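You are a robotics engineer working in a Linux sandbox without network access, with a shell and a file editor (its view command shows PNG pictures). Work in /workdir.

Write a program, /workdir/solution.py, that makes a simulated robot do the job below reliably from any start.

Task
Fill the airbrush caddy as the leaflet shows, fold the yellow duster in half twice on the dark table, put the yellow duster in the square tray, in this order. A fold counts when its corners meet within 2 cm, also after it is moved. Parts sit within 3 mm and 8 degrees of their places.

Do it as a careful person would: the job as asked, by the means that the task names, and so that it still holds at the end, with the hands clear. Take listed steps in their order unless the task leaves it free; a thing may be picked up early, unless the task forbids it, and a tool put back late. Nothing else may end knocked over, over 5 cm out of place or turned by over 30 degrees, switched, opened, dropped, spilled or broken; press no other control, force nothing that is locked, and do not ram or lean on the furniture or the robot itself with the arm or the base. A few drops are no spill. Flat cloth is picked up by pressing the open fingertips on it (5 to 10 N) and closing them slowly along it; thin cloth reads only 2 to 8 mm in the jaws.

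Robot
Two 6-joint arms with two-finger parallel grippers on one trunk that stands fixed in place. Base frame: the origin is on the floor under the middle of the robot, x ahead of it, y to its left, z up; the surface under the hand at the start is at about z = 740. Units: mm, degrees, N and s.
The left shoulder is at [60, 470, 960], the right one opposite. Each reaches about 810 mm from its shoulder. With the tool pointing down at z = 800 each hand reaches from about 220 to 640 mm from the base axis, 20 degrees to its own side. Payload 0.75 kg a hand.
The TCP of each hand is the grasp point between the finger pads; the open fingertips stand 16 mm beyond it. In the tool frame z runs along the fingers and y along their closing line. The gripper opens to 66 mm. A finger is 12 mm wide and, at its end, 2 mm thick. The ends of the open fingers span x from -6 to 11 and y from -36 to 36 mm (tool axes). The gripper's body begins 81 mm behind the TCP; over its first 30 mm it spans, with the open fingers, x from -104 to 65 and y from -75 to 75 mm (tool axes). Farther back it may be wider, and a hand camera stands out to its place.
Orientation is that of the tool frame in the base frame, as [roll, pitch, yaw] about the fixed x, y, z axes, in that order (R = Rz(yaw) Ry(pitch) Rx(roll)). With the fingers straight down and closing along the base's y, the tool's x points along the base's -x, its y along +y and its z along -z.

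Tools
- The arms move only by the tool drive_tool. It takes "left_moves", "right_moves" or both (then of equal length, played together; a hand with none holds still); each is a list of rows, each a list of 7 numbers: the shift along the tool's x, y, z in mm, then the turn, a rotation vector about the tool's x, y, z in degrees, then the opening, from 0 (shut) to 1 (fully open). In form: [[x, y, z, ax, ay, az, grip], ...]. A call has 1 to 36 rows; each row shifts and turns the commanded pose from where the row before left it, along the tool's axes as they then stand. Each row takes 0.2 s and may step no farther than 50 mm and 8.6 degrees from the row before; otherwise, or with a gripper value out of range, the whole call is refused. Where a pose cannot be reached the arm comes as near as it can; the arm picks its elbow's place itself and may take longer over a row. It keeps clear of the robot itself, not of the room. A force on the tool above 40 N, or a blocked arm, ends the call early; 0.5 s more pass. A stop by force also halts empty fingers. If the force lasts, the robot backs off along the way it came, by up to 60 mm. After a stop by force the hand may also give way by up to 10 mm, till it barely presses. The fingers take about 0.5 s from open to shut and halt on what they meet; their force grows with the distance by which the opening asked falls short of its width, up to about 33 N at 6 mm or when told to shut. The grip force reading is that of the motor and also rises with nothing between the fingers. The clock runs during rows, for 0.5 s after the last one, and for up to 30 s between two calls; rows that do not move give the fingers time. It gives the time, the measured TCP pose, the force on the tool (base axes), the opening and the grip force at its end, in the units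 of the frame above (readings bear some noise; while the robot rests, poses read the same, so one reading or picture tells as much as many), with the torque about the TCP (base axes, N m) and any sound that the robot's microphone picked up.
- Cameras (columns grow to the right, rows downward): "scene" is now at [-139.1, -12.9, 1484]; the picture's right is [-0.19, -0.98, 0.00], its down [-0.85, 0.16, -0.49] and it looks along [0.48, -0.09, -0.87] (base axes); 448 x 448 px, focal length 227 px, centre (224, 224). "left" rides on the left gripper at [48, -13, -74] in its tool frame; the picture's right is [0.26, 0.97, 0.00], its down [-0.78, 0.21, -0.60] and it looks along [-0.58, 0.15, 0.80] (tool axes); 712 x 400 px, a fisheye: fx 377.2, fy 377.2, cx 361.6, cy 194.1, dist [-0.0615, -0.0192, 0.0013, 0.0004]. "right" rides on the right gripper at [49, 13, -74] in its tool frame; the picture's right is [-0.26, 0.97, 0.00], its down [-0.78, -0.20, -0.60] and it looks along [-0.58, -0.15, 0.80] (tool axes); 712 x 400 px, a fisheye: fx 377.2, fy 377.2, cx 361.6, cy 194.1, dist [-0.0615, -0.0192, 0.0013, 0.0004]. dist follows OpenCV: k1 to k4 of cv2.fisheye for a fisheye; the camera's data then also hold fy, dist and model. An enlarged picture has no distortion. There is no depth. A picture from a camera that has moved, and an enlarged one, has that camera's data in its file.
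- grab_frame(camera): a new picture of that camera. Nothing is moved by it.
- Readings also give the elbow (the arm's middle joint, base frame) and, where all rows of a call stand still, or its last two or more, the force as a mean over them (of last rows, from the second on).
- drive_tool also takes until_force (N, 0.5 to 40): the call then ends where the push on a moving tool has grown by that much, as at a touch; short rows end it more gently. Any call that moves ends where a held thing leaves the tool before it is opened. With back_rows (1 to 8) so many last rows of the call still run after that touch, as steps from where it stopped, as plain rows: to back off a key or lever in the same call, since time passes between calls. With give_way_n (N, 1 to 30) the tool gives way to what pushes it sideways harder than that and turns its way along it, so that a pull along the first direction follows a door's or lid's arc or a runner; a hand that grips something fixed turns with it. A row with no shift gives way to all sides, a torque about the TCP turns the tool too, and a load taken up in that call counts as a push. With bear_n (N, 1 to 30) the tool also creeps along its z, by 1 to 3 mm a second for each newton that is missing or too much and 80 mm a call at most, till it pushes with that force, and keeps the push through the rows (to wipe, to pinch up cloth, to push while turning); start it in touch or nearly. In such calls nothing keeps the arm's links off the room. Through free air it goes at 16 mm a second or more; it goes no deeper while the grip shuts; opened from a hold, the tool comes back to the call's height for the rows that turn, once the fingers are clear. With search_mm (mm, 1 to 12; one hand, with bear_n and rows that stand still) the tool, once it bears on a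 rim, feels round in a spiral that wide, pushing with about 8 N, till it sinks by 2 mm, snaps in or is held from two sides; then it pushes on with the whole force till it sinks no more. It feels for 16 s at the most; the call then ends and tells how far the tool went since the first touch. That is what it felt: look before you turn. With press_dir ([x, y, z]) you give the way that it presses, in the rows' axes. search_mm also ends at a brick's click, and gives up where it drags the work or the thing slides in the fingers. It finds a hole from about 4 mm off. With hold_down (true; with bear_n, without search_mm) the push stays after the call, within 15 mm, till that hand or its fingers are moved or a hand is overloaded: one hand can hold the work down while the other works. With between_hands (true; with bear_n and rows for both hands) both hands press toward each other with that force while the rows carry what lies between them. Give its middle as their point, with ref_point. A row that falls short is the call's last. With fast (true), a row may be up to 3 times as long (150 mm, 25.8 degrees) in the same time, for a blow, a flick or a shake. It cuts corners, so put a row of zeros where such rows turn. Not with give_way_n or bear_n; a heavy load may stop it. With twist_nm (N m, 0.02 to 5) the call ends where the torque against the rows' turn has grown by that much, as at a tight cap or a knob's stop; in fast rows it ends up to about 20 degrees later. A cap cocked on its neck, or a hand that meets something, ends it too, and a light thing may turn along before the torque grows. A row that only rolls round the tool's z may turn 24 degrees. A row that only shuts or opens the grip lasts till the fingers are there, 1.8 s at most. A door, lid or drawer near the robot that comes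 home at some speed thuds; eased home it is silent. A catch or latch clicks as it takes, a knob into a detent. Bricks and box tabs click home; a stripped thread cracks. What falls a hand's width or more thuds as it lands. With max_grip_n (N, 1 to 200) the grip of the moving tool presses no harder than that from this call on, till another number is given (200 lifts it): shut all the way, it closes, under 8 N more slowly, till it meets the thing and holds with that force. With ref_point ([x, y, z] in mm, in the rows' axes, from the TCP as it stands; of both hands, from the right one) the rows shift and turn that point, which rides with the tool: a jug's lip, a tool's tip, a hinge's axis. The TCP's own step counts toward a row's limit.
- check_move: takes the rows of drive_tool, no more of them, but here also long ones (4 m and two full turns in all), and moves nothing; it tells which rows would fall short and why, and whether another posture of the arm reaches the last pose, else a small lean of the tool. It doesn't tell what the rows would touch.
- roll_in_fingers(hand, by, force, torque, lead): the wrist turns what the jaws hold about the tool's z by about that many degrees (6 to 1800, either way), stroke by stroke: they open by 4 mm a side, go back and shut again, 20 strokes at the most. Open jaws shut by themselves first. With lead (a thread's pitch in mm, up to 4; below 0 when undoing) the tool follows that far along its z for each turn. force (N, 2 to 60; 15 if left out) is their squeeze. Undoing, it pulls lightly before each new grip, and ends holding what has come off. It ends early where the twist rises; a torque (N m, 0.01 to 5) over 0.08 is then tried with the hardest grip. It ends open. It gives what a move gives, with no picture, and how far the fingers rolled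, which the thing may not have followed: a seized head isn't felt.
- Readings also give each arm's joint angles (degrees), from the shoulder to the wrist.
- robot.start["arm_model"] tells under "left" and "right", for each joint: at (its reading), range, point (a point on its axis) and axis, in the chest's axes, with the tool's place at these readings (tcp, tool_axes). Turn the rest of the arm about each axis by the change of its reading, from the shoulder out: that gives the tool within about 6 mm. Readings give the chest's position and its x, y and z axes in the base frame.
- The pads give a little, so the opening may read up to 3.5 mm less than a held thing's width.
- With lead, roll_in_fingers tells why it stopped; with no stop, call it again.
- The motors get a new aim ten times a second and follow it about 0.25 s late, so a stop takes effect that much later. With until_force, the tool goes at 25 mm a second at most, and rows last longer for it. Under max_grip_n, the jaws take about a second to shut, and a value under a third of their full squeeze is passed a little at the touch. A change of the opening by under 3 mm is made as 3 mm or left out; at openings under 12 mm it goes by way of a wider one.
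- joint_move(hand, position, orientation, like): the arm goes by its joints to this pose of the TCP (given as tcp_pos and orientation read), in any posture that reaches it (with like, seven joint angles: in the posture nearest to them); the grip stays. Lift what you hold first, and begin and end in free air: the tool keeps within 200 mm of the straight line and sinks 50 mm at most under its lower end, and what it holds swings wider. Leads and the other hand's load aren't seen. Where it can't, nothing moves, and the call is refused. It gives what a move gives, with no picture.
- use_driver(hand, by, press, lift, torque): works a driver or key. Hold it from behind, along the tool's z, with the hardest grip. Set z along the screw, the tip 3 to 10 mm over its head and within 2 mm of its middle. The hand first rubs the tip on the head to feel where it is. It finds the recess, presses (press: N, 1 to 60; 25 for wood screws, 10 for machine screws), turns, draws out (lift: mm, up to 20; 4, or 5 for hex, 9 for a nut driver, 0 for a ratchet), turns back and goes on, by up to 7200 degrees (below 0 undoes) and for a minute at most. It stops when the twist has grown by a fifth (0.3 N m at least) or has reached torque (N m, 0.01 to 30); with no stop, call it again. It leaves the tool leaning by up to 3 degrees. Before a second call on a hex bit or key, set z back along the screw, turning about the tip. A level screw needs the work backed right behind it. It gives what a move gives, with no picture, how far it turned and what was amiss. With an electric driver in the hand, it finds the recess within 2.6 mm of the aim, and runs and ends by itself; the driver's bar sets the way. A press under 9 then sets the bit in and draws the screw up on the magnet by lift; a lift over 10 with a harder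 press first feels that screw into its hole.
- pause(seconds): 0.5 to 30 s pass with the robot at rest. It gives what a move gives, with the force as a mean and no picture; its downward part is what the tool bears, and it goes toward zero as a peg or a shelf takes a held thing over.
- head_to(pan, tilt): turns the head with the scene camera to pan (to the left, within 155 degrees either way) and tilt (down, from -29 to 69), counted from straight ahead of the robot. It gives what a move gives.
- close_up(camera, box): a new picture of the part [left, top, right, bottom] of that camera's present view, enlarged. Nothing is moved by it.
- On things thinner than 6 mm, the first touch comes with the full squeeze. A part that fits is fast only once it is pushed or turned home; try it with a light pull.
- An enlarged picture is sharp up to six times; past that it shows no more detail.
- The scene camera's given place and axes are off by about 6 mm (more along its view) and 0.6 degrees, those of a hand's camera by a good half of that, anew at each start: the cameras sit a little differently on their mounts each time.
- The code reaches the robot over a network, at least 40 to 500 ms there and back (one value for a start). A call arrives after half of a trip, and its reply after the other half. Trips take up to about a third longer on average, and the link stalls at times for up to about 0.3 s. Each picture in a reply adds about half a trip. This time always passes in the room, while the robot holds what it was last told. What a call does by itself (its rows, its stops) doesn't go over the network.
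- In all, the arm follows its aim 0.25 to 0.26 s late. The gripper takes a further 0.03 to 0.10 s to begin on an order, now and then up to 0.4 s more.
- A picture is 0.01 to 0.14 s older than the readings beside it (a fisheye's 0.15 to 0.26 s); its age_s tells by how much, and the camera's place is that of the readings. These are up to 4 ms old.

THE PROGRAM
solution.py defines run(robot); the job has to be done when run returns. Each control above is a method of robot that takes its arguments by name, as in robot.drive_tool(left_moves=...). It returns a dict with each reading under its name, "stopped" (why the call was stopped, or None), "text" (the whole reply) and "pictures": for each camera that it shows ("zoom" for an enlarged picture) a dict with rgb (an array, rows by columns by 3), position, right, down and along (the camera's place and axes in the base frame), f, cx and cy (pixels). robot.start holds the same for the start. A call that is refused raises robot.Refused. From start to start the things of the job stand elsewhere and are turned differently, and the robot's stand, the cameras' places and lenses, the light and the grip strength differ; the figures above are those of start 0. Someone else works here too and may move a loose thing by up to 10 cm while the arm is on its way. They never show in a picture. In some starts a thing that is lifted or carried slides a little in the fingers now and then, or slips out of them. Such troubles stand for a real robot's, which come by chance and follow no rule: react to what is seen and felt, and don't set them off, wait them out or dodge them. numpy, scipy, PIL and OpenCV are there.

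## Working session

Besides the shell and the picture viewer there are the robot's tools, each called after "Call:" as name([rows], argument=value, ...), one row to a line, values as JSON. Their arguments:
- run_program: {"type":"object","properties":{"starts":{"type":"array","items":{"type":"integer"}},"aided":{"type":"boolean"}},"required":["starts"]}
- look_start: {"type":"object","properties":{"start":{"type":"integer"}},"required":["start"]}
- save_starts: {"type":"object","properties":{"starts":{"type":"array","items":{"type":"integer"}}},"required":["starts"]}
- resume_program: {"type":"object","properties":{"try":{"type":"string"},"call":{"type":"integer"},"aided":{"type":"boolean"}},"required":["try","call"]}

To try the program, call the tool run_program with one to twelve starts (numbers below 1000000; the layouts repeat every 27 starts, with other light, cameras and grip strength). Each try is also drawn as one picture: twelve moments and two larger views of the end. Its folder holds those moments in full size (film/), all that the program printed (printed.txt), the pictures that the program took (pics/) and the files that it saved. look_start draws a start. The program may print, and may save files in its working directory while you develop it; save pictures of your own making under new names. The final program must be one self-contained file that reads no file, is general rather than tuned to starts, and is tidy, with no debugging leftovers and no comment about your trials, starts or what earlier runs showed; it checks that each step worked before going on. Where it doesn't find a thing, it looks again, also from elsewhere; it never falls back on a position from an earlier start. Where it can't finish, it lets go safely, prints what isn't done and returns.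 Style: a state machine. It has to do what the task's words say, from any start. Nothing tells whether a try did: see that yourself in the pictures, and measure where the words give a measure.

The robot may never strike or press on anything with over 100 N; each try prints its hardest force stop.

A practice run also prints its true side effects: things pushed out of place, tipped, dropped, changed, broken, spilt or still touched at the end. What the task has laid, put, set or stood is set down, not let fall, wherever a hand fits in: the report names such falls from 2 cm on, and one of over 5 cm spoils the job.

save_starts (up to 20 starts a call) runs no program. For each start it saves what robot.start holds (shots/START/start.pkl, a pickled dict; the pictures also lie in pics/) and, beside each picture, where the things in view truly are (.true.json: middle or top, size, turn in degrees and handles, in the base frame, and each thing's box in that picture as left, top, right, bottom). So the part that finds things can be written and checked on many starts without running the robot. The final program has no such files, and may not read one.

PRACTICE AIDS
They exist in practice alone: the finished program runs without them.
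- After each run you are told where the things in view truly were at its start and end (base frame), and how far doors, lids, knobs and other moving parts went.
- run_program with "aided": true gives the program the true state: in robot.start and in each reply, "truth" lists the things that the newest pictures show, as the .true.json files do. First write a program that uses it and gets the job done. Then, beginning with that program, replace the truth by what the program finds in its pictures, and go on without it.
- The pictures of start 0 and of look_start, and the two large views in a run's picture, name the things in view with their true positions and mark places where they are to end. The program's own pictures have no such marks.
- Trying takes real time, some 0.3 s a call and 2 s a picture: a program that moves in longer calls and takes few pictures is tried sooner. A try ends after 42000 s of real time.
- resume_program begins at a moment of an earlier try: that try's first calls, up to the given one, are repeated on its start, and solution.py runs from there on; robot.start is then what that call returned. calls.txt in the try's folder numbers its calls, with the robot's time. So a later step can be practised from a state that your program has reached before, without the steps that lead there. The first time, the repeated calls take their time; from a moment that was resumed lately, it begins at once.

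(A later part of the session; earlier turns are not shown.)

Call:
run_program(starts=[39,66,93,120,36,63,90,117,53,80,107,134], aided=true)

```text
start 39: the program ran to its end; ended at 471 s after 293 calls; force stops 2, the hardest at 41 N; side effects: none; picture: runs/018_start39/film.png
truly, at the start (base frame, mm): airbrush middle [317.0, 280.0, 756.0], turned -90.0 degrees; red paint bottle middle [391.0, 379.0, 781.0], turned 141.0 degrees; yellow paint bottle middle [347.0, 387.0, 781.0], turned -83.0 degrees; blue paint bottle middle [443.0, 371.0, 781.0], turned -36.0 degrees; green paint bottle middle [380.0, 314.0, 781.0], turned -179.0 degrees; cleaner bottle middle [317.0, 162.0, 784.0], turned -107.0 degrees; large colour cup middle [392.0, 258.0, 765.0], turned 36.0 degrees; small colour cup middle [474.0, 15.0, 754.0], turned -45.0 degrees; moisture trap middle [485.0, 67.0, 763.0], turned 167.0 degrees; brass hose coupler middle [261.0, 223.0, 755.0], turned -148.0 degrees; nozzle pot middle [349.0, 429.0, 764.0], turned -155.0 degrees; yellow duster middle [422.0, -23.0, 741.0], its own corners [[555.0, -160.0, 741.0], [559.0, 101.0, 741.0], [296.0, 108.0, 741.0], [292.0, -153.0, 741.0]], 100% lying open; dark table top [499.0, 0.0, 740.0], turned -90.0 degrees; square tray top [421.0, -295.0, 744.0], turned 90.0 degrees; airbrush project board middle [461.0, 290.0, 745.0], turned -90.0 degrees; airbrush caddy middle [552.0, 290.0, 760.0], turned -90.0 degrees
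truly, at the end (base frame, mm): airbrush middle [317.0, 280.0, 756.0], turned -90.0 degrees; red paint bottle middle [391.0, 379.0, 781.0], turned 141.0 degrees; yellow paint bottle middle [347.0, 387.0, 781.0], turned -83.0 degrees; blue paint bottle middle [443.0, 371.0, 781.0], turned -36.0 degrees; green paint bottle middle [380.0, 314.0, 781.0], turned -179.0 degrees; cleaner bottle middle [317.0, 162.0, 784.0], turned -107.0 degrees; large colour cup middle [392.0, 258.0, 765.0], turned 36.0 degrees; small colour cup middle [556.0, 345.0, 772.0], turned -35.0 degrees; moisture trap middle [555.0, 305.0, 781.0], turned -73.0 degrees; brass hose coupler middle [261.0, 223.0, 755.0], turned -148.0 degrees; nozzle pot middle [349.0, 429.0, 764.0], turned -155.0 degrees; yellow duster middle [376.0, -52.0, 743.0], its own corners [[464.0, -195.0, 764.0], [532.0, 31.0, 741.0], [291.0, 103.0, 741.0], [329.0, -140.0, 741.0]], 86% lying open; dark table top [499.0, 0.0, 740.0], turned -90.0 degrees; square tray top [421.0, -296.0, 744.0], turned 90.0 degrees; square tray middle [421.0, -296.0, 751.0], turned -90.0 degrees; caddy leaflet middle [641.0, -89.0, 885.0], turned -90.0 degrees

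start 66: the program ran to its end; ended at 540 s after 297 calls; force stops 1, the hardest at 41 N; side effects: none; picture: runs/018_start66/film.png
truly, at the start (base frame, mm): airbrush middle [317.0, 280.0, 756.0], turned -90.0 degrees; red paint bottle middle [391.0, 379.0, 781.0], turned 141.0 degrees; yellow paint bottle middle [347.0, 387.0, 781.0], turned -83.0 degrees; blue paint bottle middle [443.0, 371.0, 781.0], turned -36.0 degrees; green paint bottle middle [380.0, 314.0, 781.0], turned -179.0 degrees; cleaner bottle middle [317.0, 162.0, 784.0], turned -107.0 degrees; large colour cup middle [392.0, 258.0, 765.0], turned 36.0 degrees; small colour cup middle [474.0, 15.0, 754.0], turned -45.0 degrees; moisture trap middle [485.0, 67.0, 763.0], turned 167.0 degrees; brass hose coupler middle [261.0, 223.0, 755.0], turned -148.0 degrees; nozzle pot middle [349.0, 429.0, 764.0], turned -155.0 degrees; needle oil bottle middle [526.0, 453.0, 761.0], turned -162.0 degrees; yellow duster middle [422.0, -23.0, 741.0], its own corners [[555.0, -160.0, 741.0], [559.0, 101.0, 741.0], [296.0, 108.0, 741.0], [292.0, -153.0, 741.0]], 100% lying open; dark table top [499.0, 0.0, 740.0], turned -90.0 degrees; square tray top [421.0, -295.0, 744.0], turned 90.0 degrees; airbrush project board middle [461.0, 290.0, 745.0], turned -90.0 degrees
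truly, at the end (base frame, mm): airbrush middle [317.0, 280.0, 756.0], turned -90.0 degrees; red paint bottle middle [391.0, 379.0, 781.0], turned 141.0 degrees; yellow paint bottle middle [347.0, 387.0, 781.0], turned -83.0 degrees; blue paint bottle middle [443.0, 371.0, 781.0], turned -36.0 degrees; green paint bottle middle [380.0, 314.0, 781.0], turned -179.0 degrees; cleaner bottle middle [317.0, 162.0, 784.0], turned -109.0 degrees; large colour cup middle [392.0, 258.0, 765.0], turned 36.0 degrees; small colour cup middle [556.0, 345.0, 772.0], turned -34.0 degrees; moisture trap middle [555.0, 305.0, 781.0], turned -81.0 degrees; brass hose coupler middle [261.0, 223.0, 755.0], turned -148.0 degrees; nozzle pot middle [349.0, 429.0, 764.0], turned -155.0 degrees; needle oil bottle middle [526.0, 453.0, 761.0], turned -162.0 degrees; yellow duster middle [376.0, -4.0, 743.0], its own corners [[530.0, -92.0, 741.0], [445.0, 139.0, 741.0], [332.0, 109.0, 741.0], [378.0, -141.0, 741.0]], 75% lying open; dark table top [499.0, 0.0, 740.0], turned -90.0 degrees; square tray top [421.0, -295.0, 744.0], turned 90.0 degrees; caddy leaflet middle [641.0, -89.0, 885.0], turned -90.0 degrees

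start 93: the program ran to its end; ended at 485 s after 311 calls; force stops 1, the hardest at 40 N; side effects: none; picture: runs/018_start93/film.png
truly, at the start (base frame, mm): airbrush middle [317.0, 280.0, 756.0], turned -90.0 degrees; red paint bottle middle [391.0, 379.0, 781.0], turned 141.0 degrees; yellow paint bottle middle [347.0, 387.0, 781.0], turned -83.0 degrees; blue paint bottle middle [443.0, 371.0, 781.0], turned -36.0 degrees; green paint bottle middle [380.0, 314.0, 781.0], turned -179.0 degrees; cleaner bottle middle [317.0, 162.0, 784.0], turned -107.0 degrees; large colour cup middle [392.0, 258.0, 765.0], turned 36.0 degrees; small colour cup middle [474.0, 15.0, 754.0], turned -45.0 degrees; moisture trap middle [485.0, 67.0, 763.0], turned 167.0 degrees; brass hose coupler middle [261.0, 223.0, 755.0], turned -148.0 degrees; nozzle pot middle [349.0, 429.0, 764.0], turned -155.0 degrees; needle oil bottle middle [526.0, 453.0, 761.0], turned -162.0 degrees; yellow duster middle [422.0, -23.0, 741.0], its own corners [[555.0, -160.0, 741.0], [559.0, 101.0, 741.0], [296.0, 108.0, 741.0], [292.0, -153.0, 741.0]], 100% lying open; dark table top [499.0, 0.0, 740.0], turned -90.0 degrees; square tray top [421.0, -295.0, 744.0], turned 90.0 degrees; airbrush project board middle [461.0, 290.0, 745.0], turned -90.0 degrees
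truly, at the end (base frame, mm): airbrush middle [317.0, 280.0, 756.0], turned -90.0 degrees; red paint bottle middle [391.0, 379.0, 781.0], turned 141.0 degrees; yellow paint bottle middle [347.0, 387.0, 781.0], turned -83.0 degrees; blue paint bottle middle [443.0, 371.0, 781.0], turned -36.0 degrees; green paint bottle middle [380.0, 314.0, 781.0], turned -179.0 degrees; cleaner bottle middle [317.0, 160.0, 784.0], turned -110.0 degrees; large colour cup middle [392.0, 258.0, 765.0], turned 36.0 degrees; small colour cup middle [554.0, 346.0, 772.0], turned -36.0 degrees; moisture trap middle [556.0, 304.0, 781.0], turned -76.0 degrees; brass hose coupler middle [261.0, 223.0, 755.0], turned -148.0 degrees; nozzle pot middle [349.0, 429.0, 764.0], turned -155.0 degrees; needle oil bottle middle [526.0, 453.0, 761.0], turned -162.0 degrees; yellow duster middle [402.0, -20.0, 743.0], its own corners [[452.0, -155.0, 741.0], [458.0, 98.0, 748.0], [464.0, 105.0, 745.0], [456.0, -147.0, 743.0]], 53% lying open; dark table top [499.0, 0.0, 740.0], turned -90.0 degrees; square tray top [421.0, -295.0, 744.0], turned 90.0 degrees; square tray middle [421.0, -295.0, 751.0], turned -90.0 degrees

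start 120: the program ran to its end; ended at 612 s after 365 calls; force stops 2, the hardest at 40 N; side effects: none; picture: runs/018_start120/film.png
truly, at the start (base frame, mm): airbrush middle [317.0, 280.0, 756.0], turned -90.0 degrees; red paint bottle middle [391.0, 379.0, 781.0], turned 141.0 degrees; yellow paint bottle middle [347.0, 387.0, 781.0], turned -83.0 degrees; blue paint bottle middle [443.0, 371.0, 781.0], turned -36.0 degrees; green paint bottle middle [380.0, 314.0, 781.0], turned -179.0 degrees; cleaner bottle middle [317.0, 162.0, 784.0], turned -107.0 degrees; large colour cup middle [392.0, 258.0, 765.0], turned 36.0 degrees; small colour cup middle [474.0, 15.0, 754.0], turned -45.0 degrees; moisture trap middle [485.0, 67.0, 763.0], turned 167.0 degrees; brass hose coupler middle [261.0, 223.0, 755.0], turned -148.0 degrees; nozzle pot middle [349.0, 429.0, 764.0], turned -155.0 degrees; needle oil bottle middle [526.0, 453.0, 761.0], turned -162.0 degrees; yellow duster middle [422.0, -23.0, 741.0], its own corners [[555.0, -160.0, 741.0], [559.0, 101.0, 741.0], [296.0, 108.0, 741.0], [292.0, -153.0, 741.0]], 100% lying open; dark table top [499.0, 0.0, 740.0], turned -90.0 degrees; square tray top [421.0, -295.0, 744.0], turned 90.0 degrees; airbrush project board middle [461.0, 290.0, 745.0], turned -90.0 degrees
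truly, at the end (base frame, mm): airbrush middle [317.0, 280.0, 756.0], turned -90.0 degrees; red paint bottle middle [391.0, 379.0, 781.0], turned 141.0 degrees; yellow paint bottle middle [347.0, 387.0, 781.0], turned -83.0 degrees; blue paint bottle middle [443.0, 371.0, 781.0], turned -36.0 degrees; green paint bottle middle [380.0, 314.0, 781.0], turned -179.0 degrees; cleaner bottle middle [317.0, 163.0, 784.0], turned -108.0 degrees; large colour cup middle [392.0, 258.0, 765.0], turned 36.0 degrees; small colour cup middle [555.0, 346.0, 772.0], turned -36.0 degrees; moisture trap middle [556.0, 305.0, 781.0], turned -73.0 degrees; brass hose coupler middle [261.0, 223.0, 755.0], turned -148.0 degrees; nozzle pot middle [349.0, 429.0, 764.0], turned -155.0 degrees; needle oil bottle middle [526.0, 453.0, 761.0], turned -162.0 degrees; yellow duster middle [367.0, -45.0, 745.0], its own corners [[420.0, -205.0, 767.0], [452.0, 26.0, 741.0], [333.0, 105.0, 741.0], [290.0, -145.0, 747.0]], 72% lying open; dark table top [499.0, 0.0, 740.0], turned -90.0 degrees; square tray top [422.0, -295.0, 744.0], turned 90.0 degrees; square tray middle [422.0, -295.0, 751.0], turned -90.0 degrees

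start 36: the program ran to its end; ended at 723 s after 393 calls; force stops 4, the hardest at 51 N; side effects: none; picture: runs/018_start36/film.png
truly, at the start (base frame, mm): airbrush middle [367.0, 280.0, 756.0], turned -90.0 degrees; red paint bottle middle [457.0, 21.0, 772.0], turned -84.0 degrees; yellow paint bottle middle [348.0, 454.0, 771.0], turned 22.0 degrees; blue paint bottle middle [578.0, 48.0, 772.0], turned 101.0 degrees; green paint bottle middle [343.0, 403.0, 781.0], turned -169.0 degrees; cleaner bottle middle [441.0, 305.0, 784.0], turned 92.0 degrees; large colour cup middle [458.0, 417.0, 765.0], turned -55.0 degrees; small colour cup middle [389.0, 63.0, 754.0], turned -71.0 degrees; moisture trap middle [430.0, 216.0, 772.0], turned 159.0 degrees; brass hose coupler middle [507.0, 80.0, 756.0], turned 180.0 degrees; nozzle pot middle [439.0, 364.0, 764.0], turned -116.0 degrees; needle oil bottle middle [527.0, 462.0, 748.0], turned 0.0 degrees; yellow duster middle [472.0, -23.0, 741.0], its own corners [[605.0, -160.0, 741.0], [609.0, 101.0, 741.0], [346.0, 108.0, 741.0], [342.0, -153.0, 741.0]], 100% lying open; dark table top [549.0, 0.0, 740.0], turned -90.0 degrees; square tray top [471.0, -295.0, 744.0], turned 90.0 degrees; airbrush project board middle [511.0, 290.0, 745.0], turned -90.0 degrees
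truly, at the end (base frame, mm): airbrush middle [367.0, 280.0, 756.0], turned -90.0 degrees; red paint bottle middle [650.0, 334.0, 790.0], turned -44.0 degrees; yellow paint bottle middle [348.0, 454.0, 771.0], turned 22.0 degrees; green paint bottle middle [343.0, 403.0, 781.0], turned -169.0 degrees; cleaner bottle middle [441.0, 305.0, 784.0], turned 92.0 degrees; large colour cup middle [458.0, 417.0, 765.0], turned -55.0 degrees; small colour cup middle [605.0, 345.0, 772.0], turned -30.0 degrees; moisture trap middle [430.0, 216.0, 772.0], turned 159.0 degrees; brass hose coupler middle [605.0, 266.0, 774.0], turned -155.0 degrees; nozzle pot middle [439.0, 364.0, 764.0], turned -116.0 degrees; needle oil bottle middle [527.0, 462.0, 748.0], turned 0.0 degrees; yellow duster middle [411.0, -52.0, 744.0], its own corners [[450.0, -184.0, 756.0], [481.0, 66.0, 741.0], [463.0, 64.0, 743.0], [429.0, -182.0, 750.0]], 47% lying open; dark table top [549.0, 0.0, 740.0], turned -90.0 degrees; square tray top [471.0, -295.0, 744.0], turned 90.0 degrees; square tray middle [471.0, -295.0, 751.0], turned -90.0 degrees; airbrush project board middle [511.0, 290.0, 745.0], turned -90.0 degrees

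start 63: the program ran to its end; ended at 594 s after 372 calls; force stops 0; side effects: none; picture: runs/018_start63/film.png
truly, at the start (base frame, mm): airbrush middle [367.0, 280.0, 756.0], turned -90.0 degrees; red paint bottle middle [457.0, 20.0, 772.0], turned -84.0 degrees; yellow paint bottle middle [348.0, 454.0, 771.0], turned 22.0 degrees; blue paint bottle middle [578.0, 48.0, 772.0], turned 101.0 degrees; green paint bottle middle [343.0, 403.0, 781.0], turned -169.0 degrees; cleaner bottle middle [441.0, 305.0, 784.0], turned 92.0 degrees; large colour cup middle [458.0, 417.0, 765.0], turned -55.0 degrees; small colour cup middle [389.0, 62.0, 754.0], turned -71.0 degrees; moisture trap middle [430.0, 216.0, 772.0], turned 159.0 degrees; nozzle pot middle [439.0, 364.0, 764.0], turned -116.0 degrees; needle oil bottle middle [527.0, 462.0, 748.0], turned 0.0 degrees; yellow duster middle [472.0, -24.0, 741.0], its own corners [[605.0, -160.0, 741.0], [609.0, 100.0, 741.0], [346.0, 107.0, 741.0], [342.0, -153.0, 741.0]], 100% lying open; dark table top [550.0, 0.0, 740.0], turned -90.0 degrees; square tray top [471.0, -295.0, 744.0], turned 90.0 degrees; airbrush project board middle [511.0, 290.0, 745.0], turned -90.0 degrees; airbrush caddy middle [602.0, 290.0, 760.0], turned -90.0 degrees
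truly, at the end (base frame, mm): airbrush middle [367.0, 280.0, 756.0], turned -90.0 degrees; red paint bottle middle [652.0, 332.0, 790.0], turned -45.0 degrees; yellow paint bottle middle [348.0, 454.0, 771.0], turned 22.0 degrees; blue paint bottle middle [651.0, 239.0, 790.0], turned 51.0 degrees; green paint bottle middle [343.0, 403.0, 781.0], turned -169.0 degrees; cleaner bottle middle [441.0, 305.0, 784.0], turned 92.0 degrees; large colour cup middle [458.0, 417.0, 765.0], turned -55.0 degrees; small colour cup middle [605.0, 345.0, 772.0], turned -30.0 degrees; moisture trap middle [430.0, 216.0, 772.0], turned 159.0 degrees; nozzle pot middle [439.0, 364.0, 764.0], turned -116.0 degrees; needle oil bottle middle [527.0, 462.0, 748.0], turned 0.0 degrees; yellow duster middle [353.0, -101.0, 748.0], its own corners [[361.0, -222.0, 741.0], [320.0, 23.0, 741.0], [390.0, 27.0, 765.0], [400.0, -181.0, 778.0]], 41% lying open; dark table top [550.0, 0.0, 740.0], turned -90.0 degrees; square tray top [472.0, -300.0, 744.0], turned 91.0 degrees; square tray middle [472.0, -300.0, 751.0], turned -89.0 degrees; caddy leaflet middle [695.0, -127.0, 885.0], turned -94.0 degrees

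start 90: the program ran to its end; ended at 727 s after 379 calls; force stops 4, the hardest at 43 N; side effects: none; picture: runs/018_start90/film.png
truly, at the start (base frame, mm): airbrush middle [367.0, 280.0, 756.0], turned -90.0 degrees; red paint bottle middle [457.0, 21.0, 772.0], turned -84.0 degrees; yellow paint bottle middle [348.0, 454.0, 771.0], turned 22.0 degrees; blue paint bottle middle [578.0, 48.0, 772.0], turned 101.0 degrees; green paint bottle middle [343.0, 403.0, 781.0], turned -169.0 degrees; cleaner bottle middle [441.0, 305.0, 784.0], turned 92.0 degrees; large colour cup middle [458.0, 417.0, 765.0], turned -55.0 degrees; small colour cup middle [389.0, 63.0, 754.0], turned -71.0 degrees; moisture trap middle [430.0, 216.0, 772.0], turned 159.0 degrees; brass hose coupler middle [507.0, 80.0, 756.0], turned 180.0 degrees; nozzle pot middle [439.0, 364.0, 764.0], turned -116.0 degrees; needle oil bottle middle [527.0, 462.0, 748.0], turned 0.0 degrees; yellow duster middle [472.0, -23.0, 741.0], its own corners [[605.0, -160.0, 741.0], [609.0, 101.0, 741.0], [346.0, 108.0, 741.0], [342.0, -153.0, 741.0]], 100% lying open; dark table top [549.0, 0.0, 740.0], turned -90.0 degrees; square tray top [471.0, -295.0, 744.0], turned 90.0 degrees; airbrush project board middle [511.0, 290.0, 745.0], turned -90.0 degrees
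truly, at the end (base frame, mm): airbrush middle [367.0, 280.0, 756.0], turned -90.0 degrees; red paint bottle middle [652.0, 333.0, 790.0], turned -44.0 degrees; yellow paint bottle middle [348.0, 454.0, 771.0], turned 22.0 degrees; blue paint bottle middle [651.0, 239.0, 790.0], turned 51.0 degrees; green paint bottle middle [343.0, 403.0, 781.0], turned -169.0 degrees; cleaner bottle middle [441.0, 305.0, 784.0], turned 92.0 degrees; large colour cup middle [458.0, 417.0, 765.0], turned -55.0 degrees; small colour cup middle [606.0, 345.0, 772.0], turned -30.0 degrees; moisture trap middle [430.0, 216.0, 772.0], turned 159.0 degrees; brass hose coupler middle [605.0, 266.0, 774.0], turned -154.0 degrees; nozzle pot middle [439.0, 364.0, 764.0], turned -116.0 degrees; needle oil bottle middle [527.0, 462.0, 748.0], turned 0.0 degrees; yellow duster middle [430.0, -45.0, 744.0], its own corners [[485.0, -170.0, 761.0], [476.0, 81.0, 741.0], [480.0, 79.0, 742.0], [483.0, -169.0, 765.0]], 49% lying open; dark table top [549.0, 0.0, 740.0], turned -90.0 degrees; square tray top [471.0, -295.0, 744.0], turned 90.0 degrees; square tray middle [471.0, -295.0, 751.0], turned -90.0 degrees

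start 117: the program ran to its end; ended at 709 s after 371 calls; force stops 0; side effects: none; picture: runs/018_start117/film.png
truly, at the start (base frame, mm): airbrush middle [367.0, 280.0, 756.0], turned -90.0 degrees; red paint bottle middle [457.0, 20.0, 772.0], turned -84.0 degrees; yellow paint bottle middle [348.0, 454.0, 771.0], turned 22.0 degrees; blue paint bottle middle [578.0, 48.0, 772.0], turned 101.0 degrees; green paint bottle middle [343.0, 403.0, 781.0], turned -169.0 degrees; cleaner bottle middle [441.0, 305.0, 784.0], turned 92.0 degrees; large colour cup middle [458.0, 417.0, 765.0], turned -55.0 degrees; small colour cup middle [389.0, 62.0, 754.0], turned -71.0 degrees; moisture trap middle [430.0, 216.0, 772.0], turned 159.0 degrees; nozzle pot middle [439.0, 364.0, 764.0], turned -116.0 degrees; needle oil bottle middle [527.0, 462.0, 748.0], turned 0.0 degrees; yellow duster middle [472.0, -24.0, 741.0], its own corners [[605.0, -160.0, 741.0], [609.0, 100.0, 741.0], [346.0, 107.0, 741.0], [342.0, -153.0, 741.0]], 100% lying open; dark table top [550.0, 0.0, 740.0], turned -90.0 degrees; square tray top [471.0, -295.0, 744.0], turned 90.0 degrees; airbrush project board middle [511.0, 290.0, 745.0], turned -90.0 degrees; square tray middle [471.0, -295.0, 751.0], turned -90.0 degrees
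truly, at the end (base frame, mm): airbrush middle [367.0, 280.0, 756.0], turned -90.0 degrees; red paint bottle middle [652.0, 333.0, 790.0], turned -44.0 degrees; yellow paint bottle middle [348.0, 454.0, 771.0], turned 22.0 degrees; green paint bottle middle [343.0, 403.0, 781.0], turned -169.0 degrees; cleaner bottle middle [441.0, 305.0, 784.0], turned 92.0 degrees; large colour cup middle [458.0, 417.0, 765.0], turned -55.0 degrees; small colour cup middle [605.0, 345.0, 772.0], turned -31.0 degrees; moisture trap middle [430.0, 216.0, 772.0], turned 159.0 degrees; brass hose coupler middle [605.0, 266.0, 774.0], turned -160.0 degrees; nozzle pot middle [439.0, 364.0, 764.0], turned -116.0 degrees; needle oil bottle middle [527.0, 462.0, 748.0], turned 0.0 degrees; yellow duster middle [440.0, -37.0, 744.0], its own corners [[499.0, -166.0, 752.0], [488.0, 81.0, 743.0], [472.0, 95.0, 741.0], [492.0, -151.0, 760.0]], 48% lying open; dark table top [550.0, 0.0, 740.0], turned -90.0 degrees; square tray top [471.0, -295.0, 744.0], turned 90.0 degrees; square tray middle [471.0, -295.0, 751.0], turned -90.0 degrees; caddy leaflet middle [695.0, -127.0, 885.0], turned -94.0 degrees

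start 53: the program ran to its end; ended at 510 s after 297 calls; force stops 5, the hardest at 44 N; side effects: none; picture: runs/018_start53/film.png
truly, at the start (base frame, mm): airbrush middle [417.0, 230.0, 756.0], turned -90.0 degrees; red paint bottle middle [573.0, 12.0, 772.0], turned -130.0 degrees; yellow paint bottle middle [621.0, 388.0, 781.0], turned 115.0 degrees; blue paint bottle middle [528.0, 238.0, 781.0], turned 51.0 degrees; green paint bottle middle [486.0, 429.0, 752.0], turned 178.0 degrees; cleaner bottle middle [415.0, 341.0, 784.0], turned 108.0 degrees; large colour cup middle [582.0, 94.0, 765.0], turned -2.0 degrees; small colour cup middle [360.0, 271.0, 753.0], turned -69.0 degrees; moisture trap middle [548.0, 283.0, 772.0], turned 30.0 degrees; brass hose coupler middle [491.0, 186.0, 765.0], turned -95.0 degrees; nozzle pot middle [519.0, 327.0, 764.0], turned 64.0 degrees; needle oil bottle middle [421.0, 118.0, 771.0], turned 38.0 degrees; yellow duster middle [534.0, -96.0, 741.0], its own corners [[667.0, -233.0, 741.0], [671.0, 27.0, 741.0], [408.0, 35.0, 741.0], [404.0, -225.0, 741.0]], 100% lying open; dark table top [600.0, -50.0, 740.0], turned -90.0 degrees; square tray top [521.0, -345.0, 744.0], turned 90.0 degrees; airbrush project board middle [561.0, 240.0, 745.0], turned -90.0 degrees
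truly, at the end (base frame, mm): airbrush middle [417.0, 230.0, 756.0], turned -90.0 degrees; yellow paint bottle middle [621.0, 388.0, 781.0], turned 115.0 degrees; blue paint bottle middle [528.0, 238.0, 781.0], turned 51.0 degrees; green paint bottle middle [486.0, 429.0, 752.0], turned 178.0 degrees; cleaner bottle middle [415.0, 341.0, 784.0], turned 108.0 degrees; large colour cup middle [582.0, 94.0, 765.0], turned -2.0 degrees; small colour cup middle [360.0, 271.0, 753.0], turned -69.0 degrees; moisture trap middle [548.0, 283.0, 772.0], turned 30.0 degrees; brass hose coupler middle [491.0, 186.0, 765.0], turned -95.0 degrees; nozzle pot middle [519.0, 327.0, 764.0], turned 64.0 degrees; needle oil bottle middle [381.0, 118.0, 754.0], turned 127.0 degrees; yellow duster middle [448.0, -26.0, 746.0], its own corners [[478.0, -145.0, 741.0], [432.0, 88.0, 741.0], [494.0, 91.0, 764.0], [514.0, -147.0, 741.0]], 52% lying open; dark table top [600.0, -50.0, 740.0], turned -90.0 degrees; square tray top [521.0, -345.0, 744.0], turned 90.0 degrees; airbrush project board middle [561.0, 240.0, 745.0], turned -90.0 degrees; square tray middle [521.0, -345.0, 751.0], turned -90.0 degrees

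start 80: the program ran to its end; ended at 476 s after 281 calls; force stops 3, the hardest at 45 N; side effects: duster is still touched; picture: runs/018_start80/film.png
truly, at the start (base frame, mm): airbrush middle [417.0, 230.0, 756.0], turned -90.0 degrees; red paint bottle middle [573.0, 12.0, 772.0], turned -130.0 degrees; yellow paint bottle middle [621.0, 388.0, 781.0], turned 115.0 degrees; blue paint bottle middle [528.0, 238.0, 781.0], turned 51.0 degrees; green paint bottle middle [486.0, 429.0, 752.0], turned 178.0 degrees; cleaner bottle middle [415.0, 341.0, 784.0], turned 108.0 degrees; large colour cup middle [582.0, 94.0, 765.0], turned -2.0 degrees; small colour cup middle [360.0, 271.0, 753.0], turned -69.0 degrees; moisture trap middle [548.0, 283.0, 772.0], turned 30.0 degrees; brass hose coupler middle [491.0, 186.0, 765.0], turned -95.0 degrees; nozzle pot middle [519.0, 327.0, 764.0], turned 64.0 degrees; needle oil bottle middle [421.0, 118.0, 771.0], turned 38.0 degrees; yellow duster middle [534.0, -96.0, 741.0], its own corners [[667.0, -233.0, 741.0], [671.0, 27.0, 741.0], [408.0, 35.0, 741.0], [404.0, -225.0, 741.0]], 100% lying open; dark table top [600.0, -50.0, 740.0], turned -90.0 degrees; square tray top [521.0, -345.0, 744.0], turned 90.0 degrees; airbrush project board middle [561.0, 240.0, 745.0], turned -90.0 degrees
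truly, at the end (base frame, mm): airbrush middle [417.0, 230.0, 756.0], turned -90.0 degrees; red paint bottle middle [701.0, 283.0, 790.0], turned -50.0 degrees; yellow paint bottle middle [621.0, 388.0, 781.0], turned 115.0 degrees; blue paint bottle middle [528.0, 238.0, 781.0], turned 51.0 degrees; green paint bottle middle [486.0, 429.0, 752.0], turned 178.0 degrees; cleaner bottle middle [415.0, 341.0, 784.0], turned 108.0 degrees; large colour cup middle [582.0, 94.0, 765.0], turned -2.0 degrees; small colour cup middle [360.0, 271.0, 753.0], turned -69.0 degrees; moisture trap middle [548.0, 283.0, 772.0], turned 30.0 degrees; brass hose coupler middle [491.0, 186.0, 765.0], turned -95.0 degrees; nozzle pot middle [519.0, 327.0, 764.0], turned 64.0 degrees; needle oil bottle middle [421.0, 118.0, 771.0], turned 38.0 degrees; yellow duster middle [499.0, -118.0, 757.0], its own corners [[523.0, -245.0, 742.0], [549.0, 2.0, 741.0], [554.0, -4.0, 755.0], [520.0, -243.0, 787.0]], 39% lying open; dark table top [600.0, -50.0, 740.0], turned -90.0 degrees; square tray top [521.0, -346.0, 744.0], turned 90.0 degrees; square tray middle [521.0, -346.0, 751.0], turned -90.0 degrees

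start 107: the program ran to its end; ended at 479 s after 288 calls; force stops 2, the hardest at 40 N; side effects: none; picture: runs/018_start107/film.png
truly, at the start (base frame, mm): airbrush middle [417.0, 230.0, 756.0], turned -90.0 degrees; red paint bottle middle [573.0, 12.0, 772.0], turned -130.0 degrees; yellow paint bottle middle [621.0, 388.0, 781.0], turned 115.0 degrees; blue paint bottle middle [528.0, 238.0, 781.0], turned 51.0 degrees; green paint bottle middle [486.0, 429.0, 752.0], turned 178.0 degrees; cleaner bottle middle [415.0, 341.0, 784.0], turned 108.0 degrees; large colour cup middle [582.0, 94.0, 765.0], turned -2.0 degrees; small colour cup middle [360.0, 271.0, 753.0], turned -69.0 degrees; moisture trap middle [548.0, 283.0, 772.0], turned 30.0 degrees; brass hose coupler middle [491.0, 186.0, 765.0], turned -95.0 degrees; nozzle pot middle [519.0, 327.0, 764.0], turned 64.0 degrees; needle oil bottle middle [421.0, 118.0, 771.0], turned 38.0 degrees; yellow duster middle [534.0, -97.0, 741.0], its own corners [[667.0, -233.0, 741.0], [671.0, 27.0, 741.0], [408.0, 35.0, 741.0], [404.0, -225.0, 741.0]], 100% lying open; dark table top [600.0, -50.0, 740.0], turned -90.0 degrees; square tray top [521.0, -345.0, 744.0], turned 90.0 degrees; airbrush project board middle [561.0, 240.0, 745.0], turned -90.0 degrees
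truly, at the end (base frame, mm): airbrush middle [417.0, 230.0, 756.0], turned -90.0 degrees; red paint bottle middle [701.0, 284.0, 790.0], turned -51.0 degrees; yellow paint bottle middle [621.0, 388.0, 781.0], turned 115.0 degrees; blue paint bottle middle [528.0, 238.0, 781.0], turned 51.0 degrees; green paint bottle middle [486.0, 429.0, 752.0], turned 178.0 degrees; cleaner bottle middle [415.0, 341.0, 784.0], turned 108.0 degrees; large colour cup middle [582.0, 94.0, 765.0], turned -2.0 degrees; small colour cup middle [360.0, 271.0, 753.0], turned -69.0 degrees; moisture trap middle [548.0, 283.0, 772.0], turned 30.0 degrees; brass hose coupler middle [491.0, 186.0, 765.0], turned -95.0 degrees; nozzle pot middle [519.0, 327.0, 764.0], turned 64.0 degrees; needle oil bottle middle [421.0, 118.0, 771.0], turned 38.0 degrees; yellow duster middle [501.0, -122.0, 744.0], its own corners [[567.0, -242.0, 750.0], [540.0, 6.0, 741.0], [540.0, 13.0, 743.0], [563.0, -239.0, 741.0]], 48% lying open; dark table top [600.0, -50.0, 740.0], turned -90.0 degrees; square tray top [521.0, -345.0, 744.0], turned 90.0 degrees; square tray middle [521.0, -345.0, 751.0], turned -90.0 degrees

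start 134: the program ran to its end; ended at 431 s after 226 calls; force stops 1, the hardest at 40 N; side effects: none; picture: runs/018_start134/film.png
truly, at the start (base frame, mm): airbrush middle [417.0, 230.0, 756.0], turned -90.0 degrees; red paint bottle middle [573.0, 12.0, 772.0], turned -130.0 degrees; yellow paint bottle middle [621.0, 388.0, 781.0], turned 115.0 degrees; blue paint bottle middle [528.0, 238.0, 781.0], turned 51.0 degrees; green paint bottle middle [486.0, 429.0, 752.0], turned 178.0 degrees; cleaner bottle middle [415.0, 341.0, 784.0], turned 108.0 degrees; large colour cup middle [582.0, 94.0, 765.0], turned -2.0 degrees; small colour cup middle [360.0, 271.0, 753.0], turned -69.0 degrees; moisture trap middle [548.0, 283.0, 772.0], turned 30.0 degrees; brass hose coupler middle [491.0, 186.0, 765.0], turned -95.0 degrees; nozzle pot middle [519.0, 327.0, 764.0], turned 64.0 degrees; needle oil bottle middle [421.0, 118.0, 771.0], turned 38.0 degrees; yellow duster middle [534.0, -96.0, 741.0], its own corners [[667.0, -233.0, 741.0], [671.0, 27.0, 741.0], [408.0, 35.0, 741.0], [404.0, -225.0, 741.0]], 100% lying open; dark table top [600.0, -50.0, 740.0], turned -90.0 degrees; square tray top [521.0, -345.0, 744.0], turned 90.0 degrees; square tray middle [521.0, -345.0, 751.0], turned -90.0 degrees
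truly, at the end (base frame, mm): airbrush middle [417.0, 230.0, 756.0], turned -90.0 degrees; red paint bottle middle [701.0, 284.0, 790.0], turned -50.0 degrees; yellow paint bottle middle [621.0, 388.0, 781.0], turned 115.0 degrees; blue paint bottle middle [528.0, 238.0, 781.0], turned 51.0 degrees; green paint bottle middle [486.0, 429.0, 752.0], turned 178.0 degrees; cleaner bottle middle [415.0, 341.0, 784.0], turned 108.0 degrees; large colour cup middle [582.0, 94.0, 765.0], turned -2.0 degrees; small colour cup middle [360.0, 271.0, 753.0], turned -69.0 degrees; moisture trap middle [548.0, 283.0, 772.0], turned 30.0 degrees; brass hose coupler middle [491.0, 186.0, 765.0], turned -95.0 degrees; nozzle pot middle [519.0, 327.0, 764.0], turned 64.0 degrees; needle oil bottle middle [444.0, 134.0, 759.0], turned 124.0 degrees; yellow duster middle [496.0, -100.0, 744.0], its own corners [[534.0, -237.0, 750.0], [561.0, 14.0, 741.0], [524.0, 26.0, 760.0], [519.0, -221.0, 760.0]], 47% lying open; dark table top [600.0, -50.0, 740.0], turned -90.0 degrees; square tray top [521.0, -345.0, 744.0], turned 90.0 degrees; square tray middle [521.0, -345.0, 751.0], turned -90.0 degrees
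```

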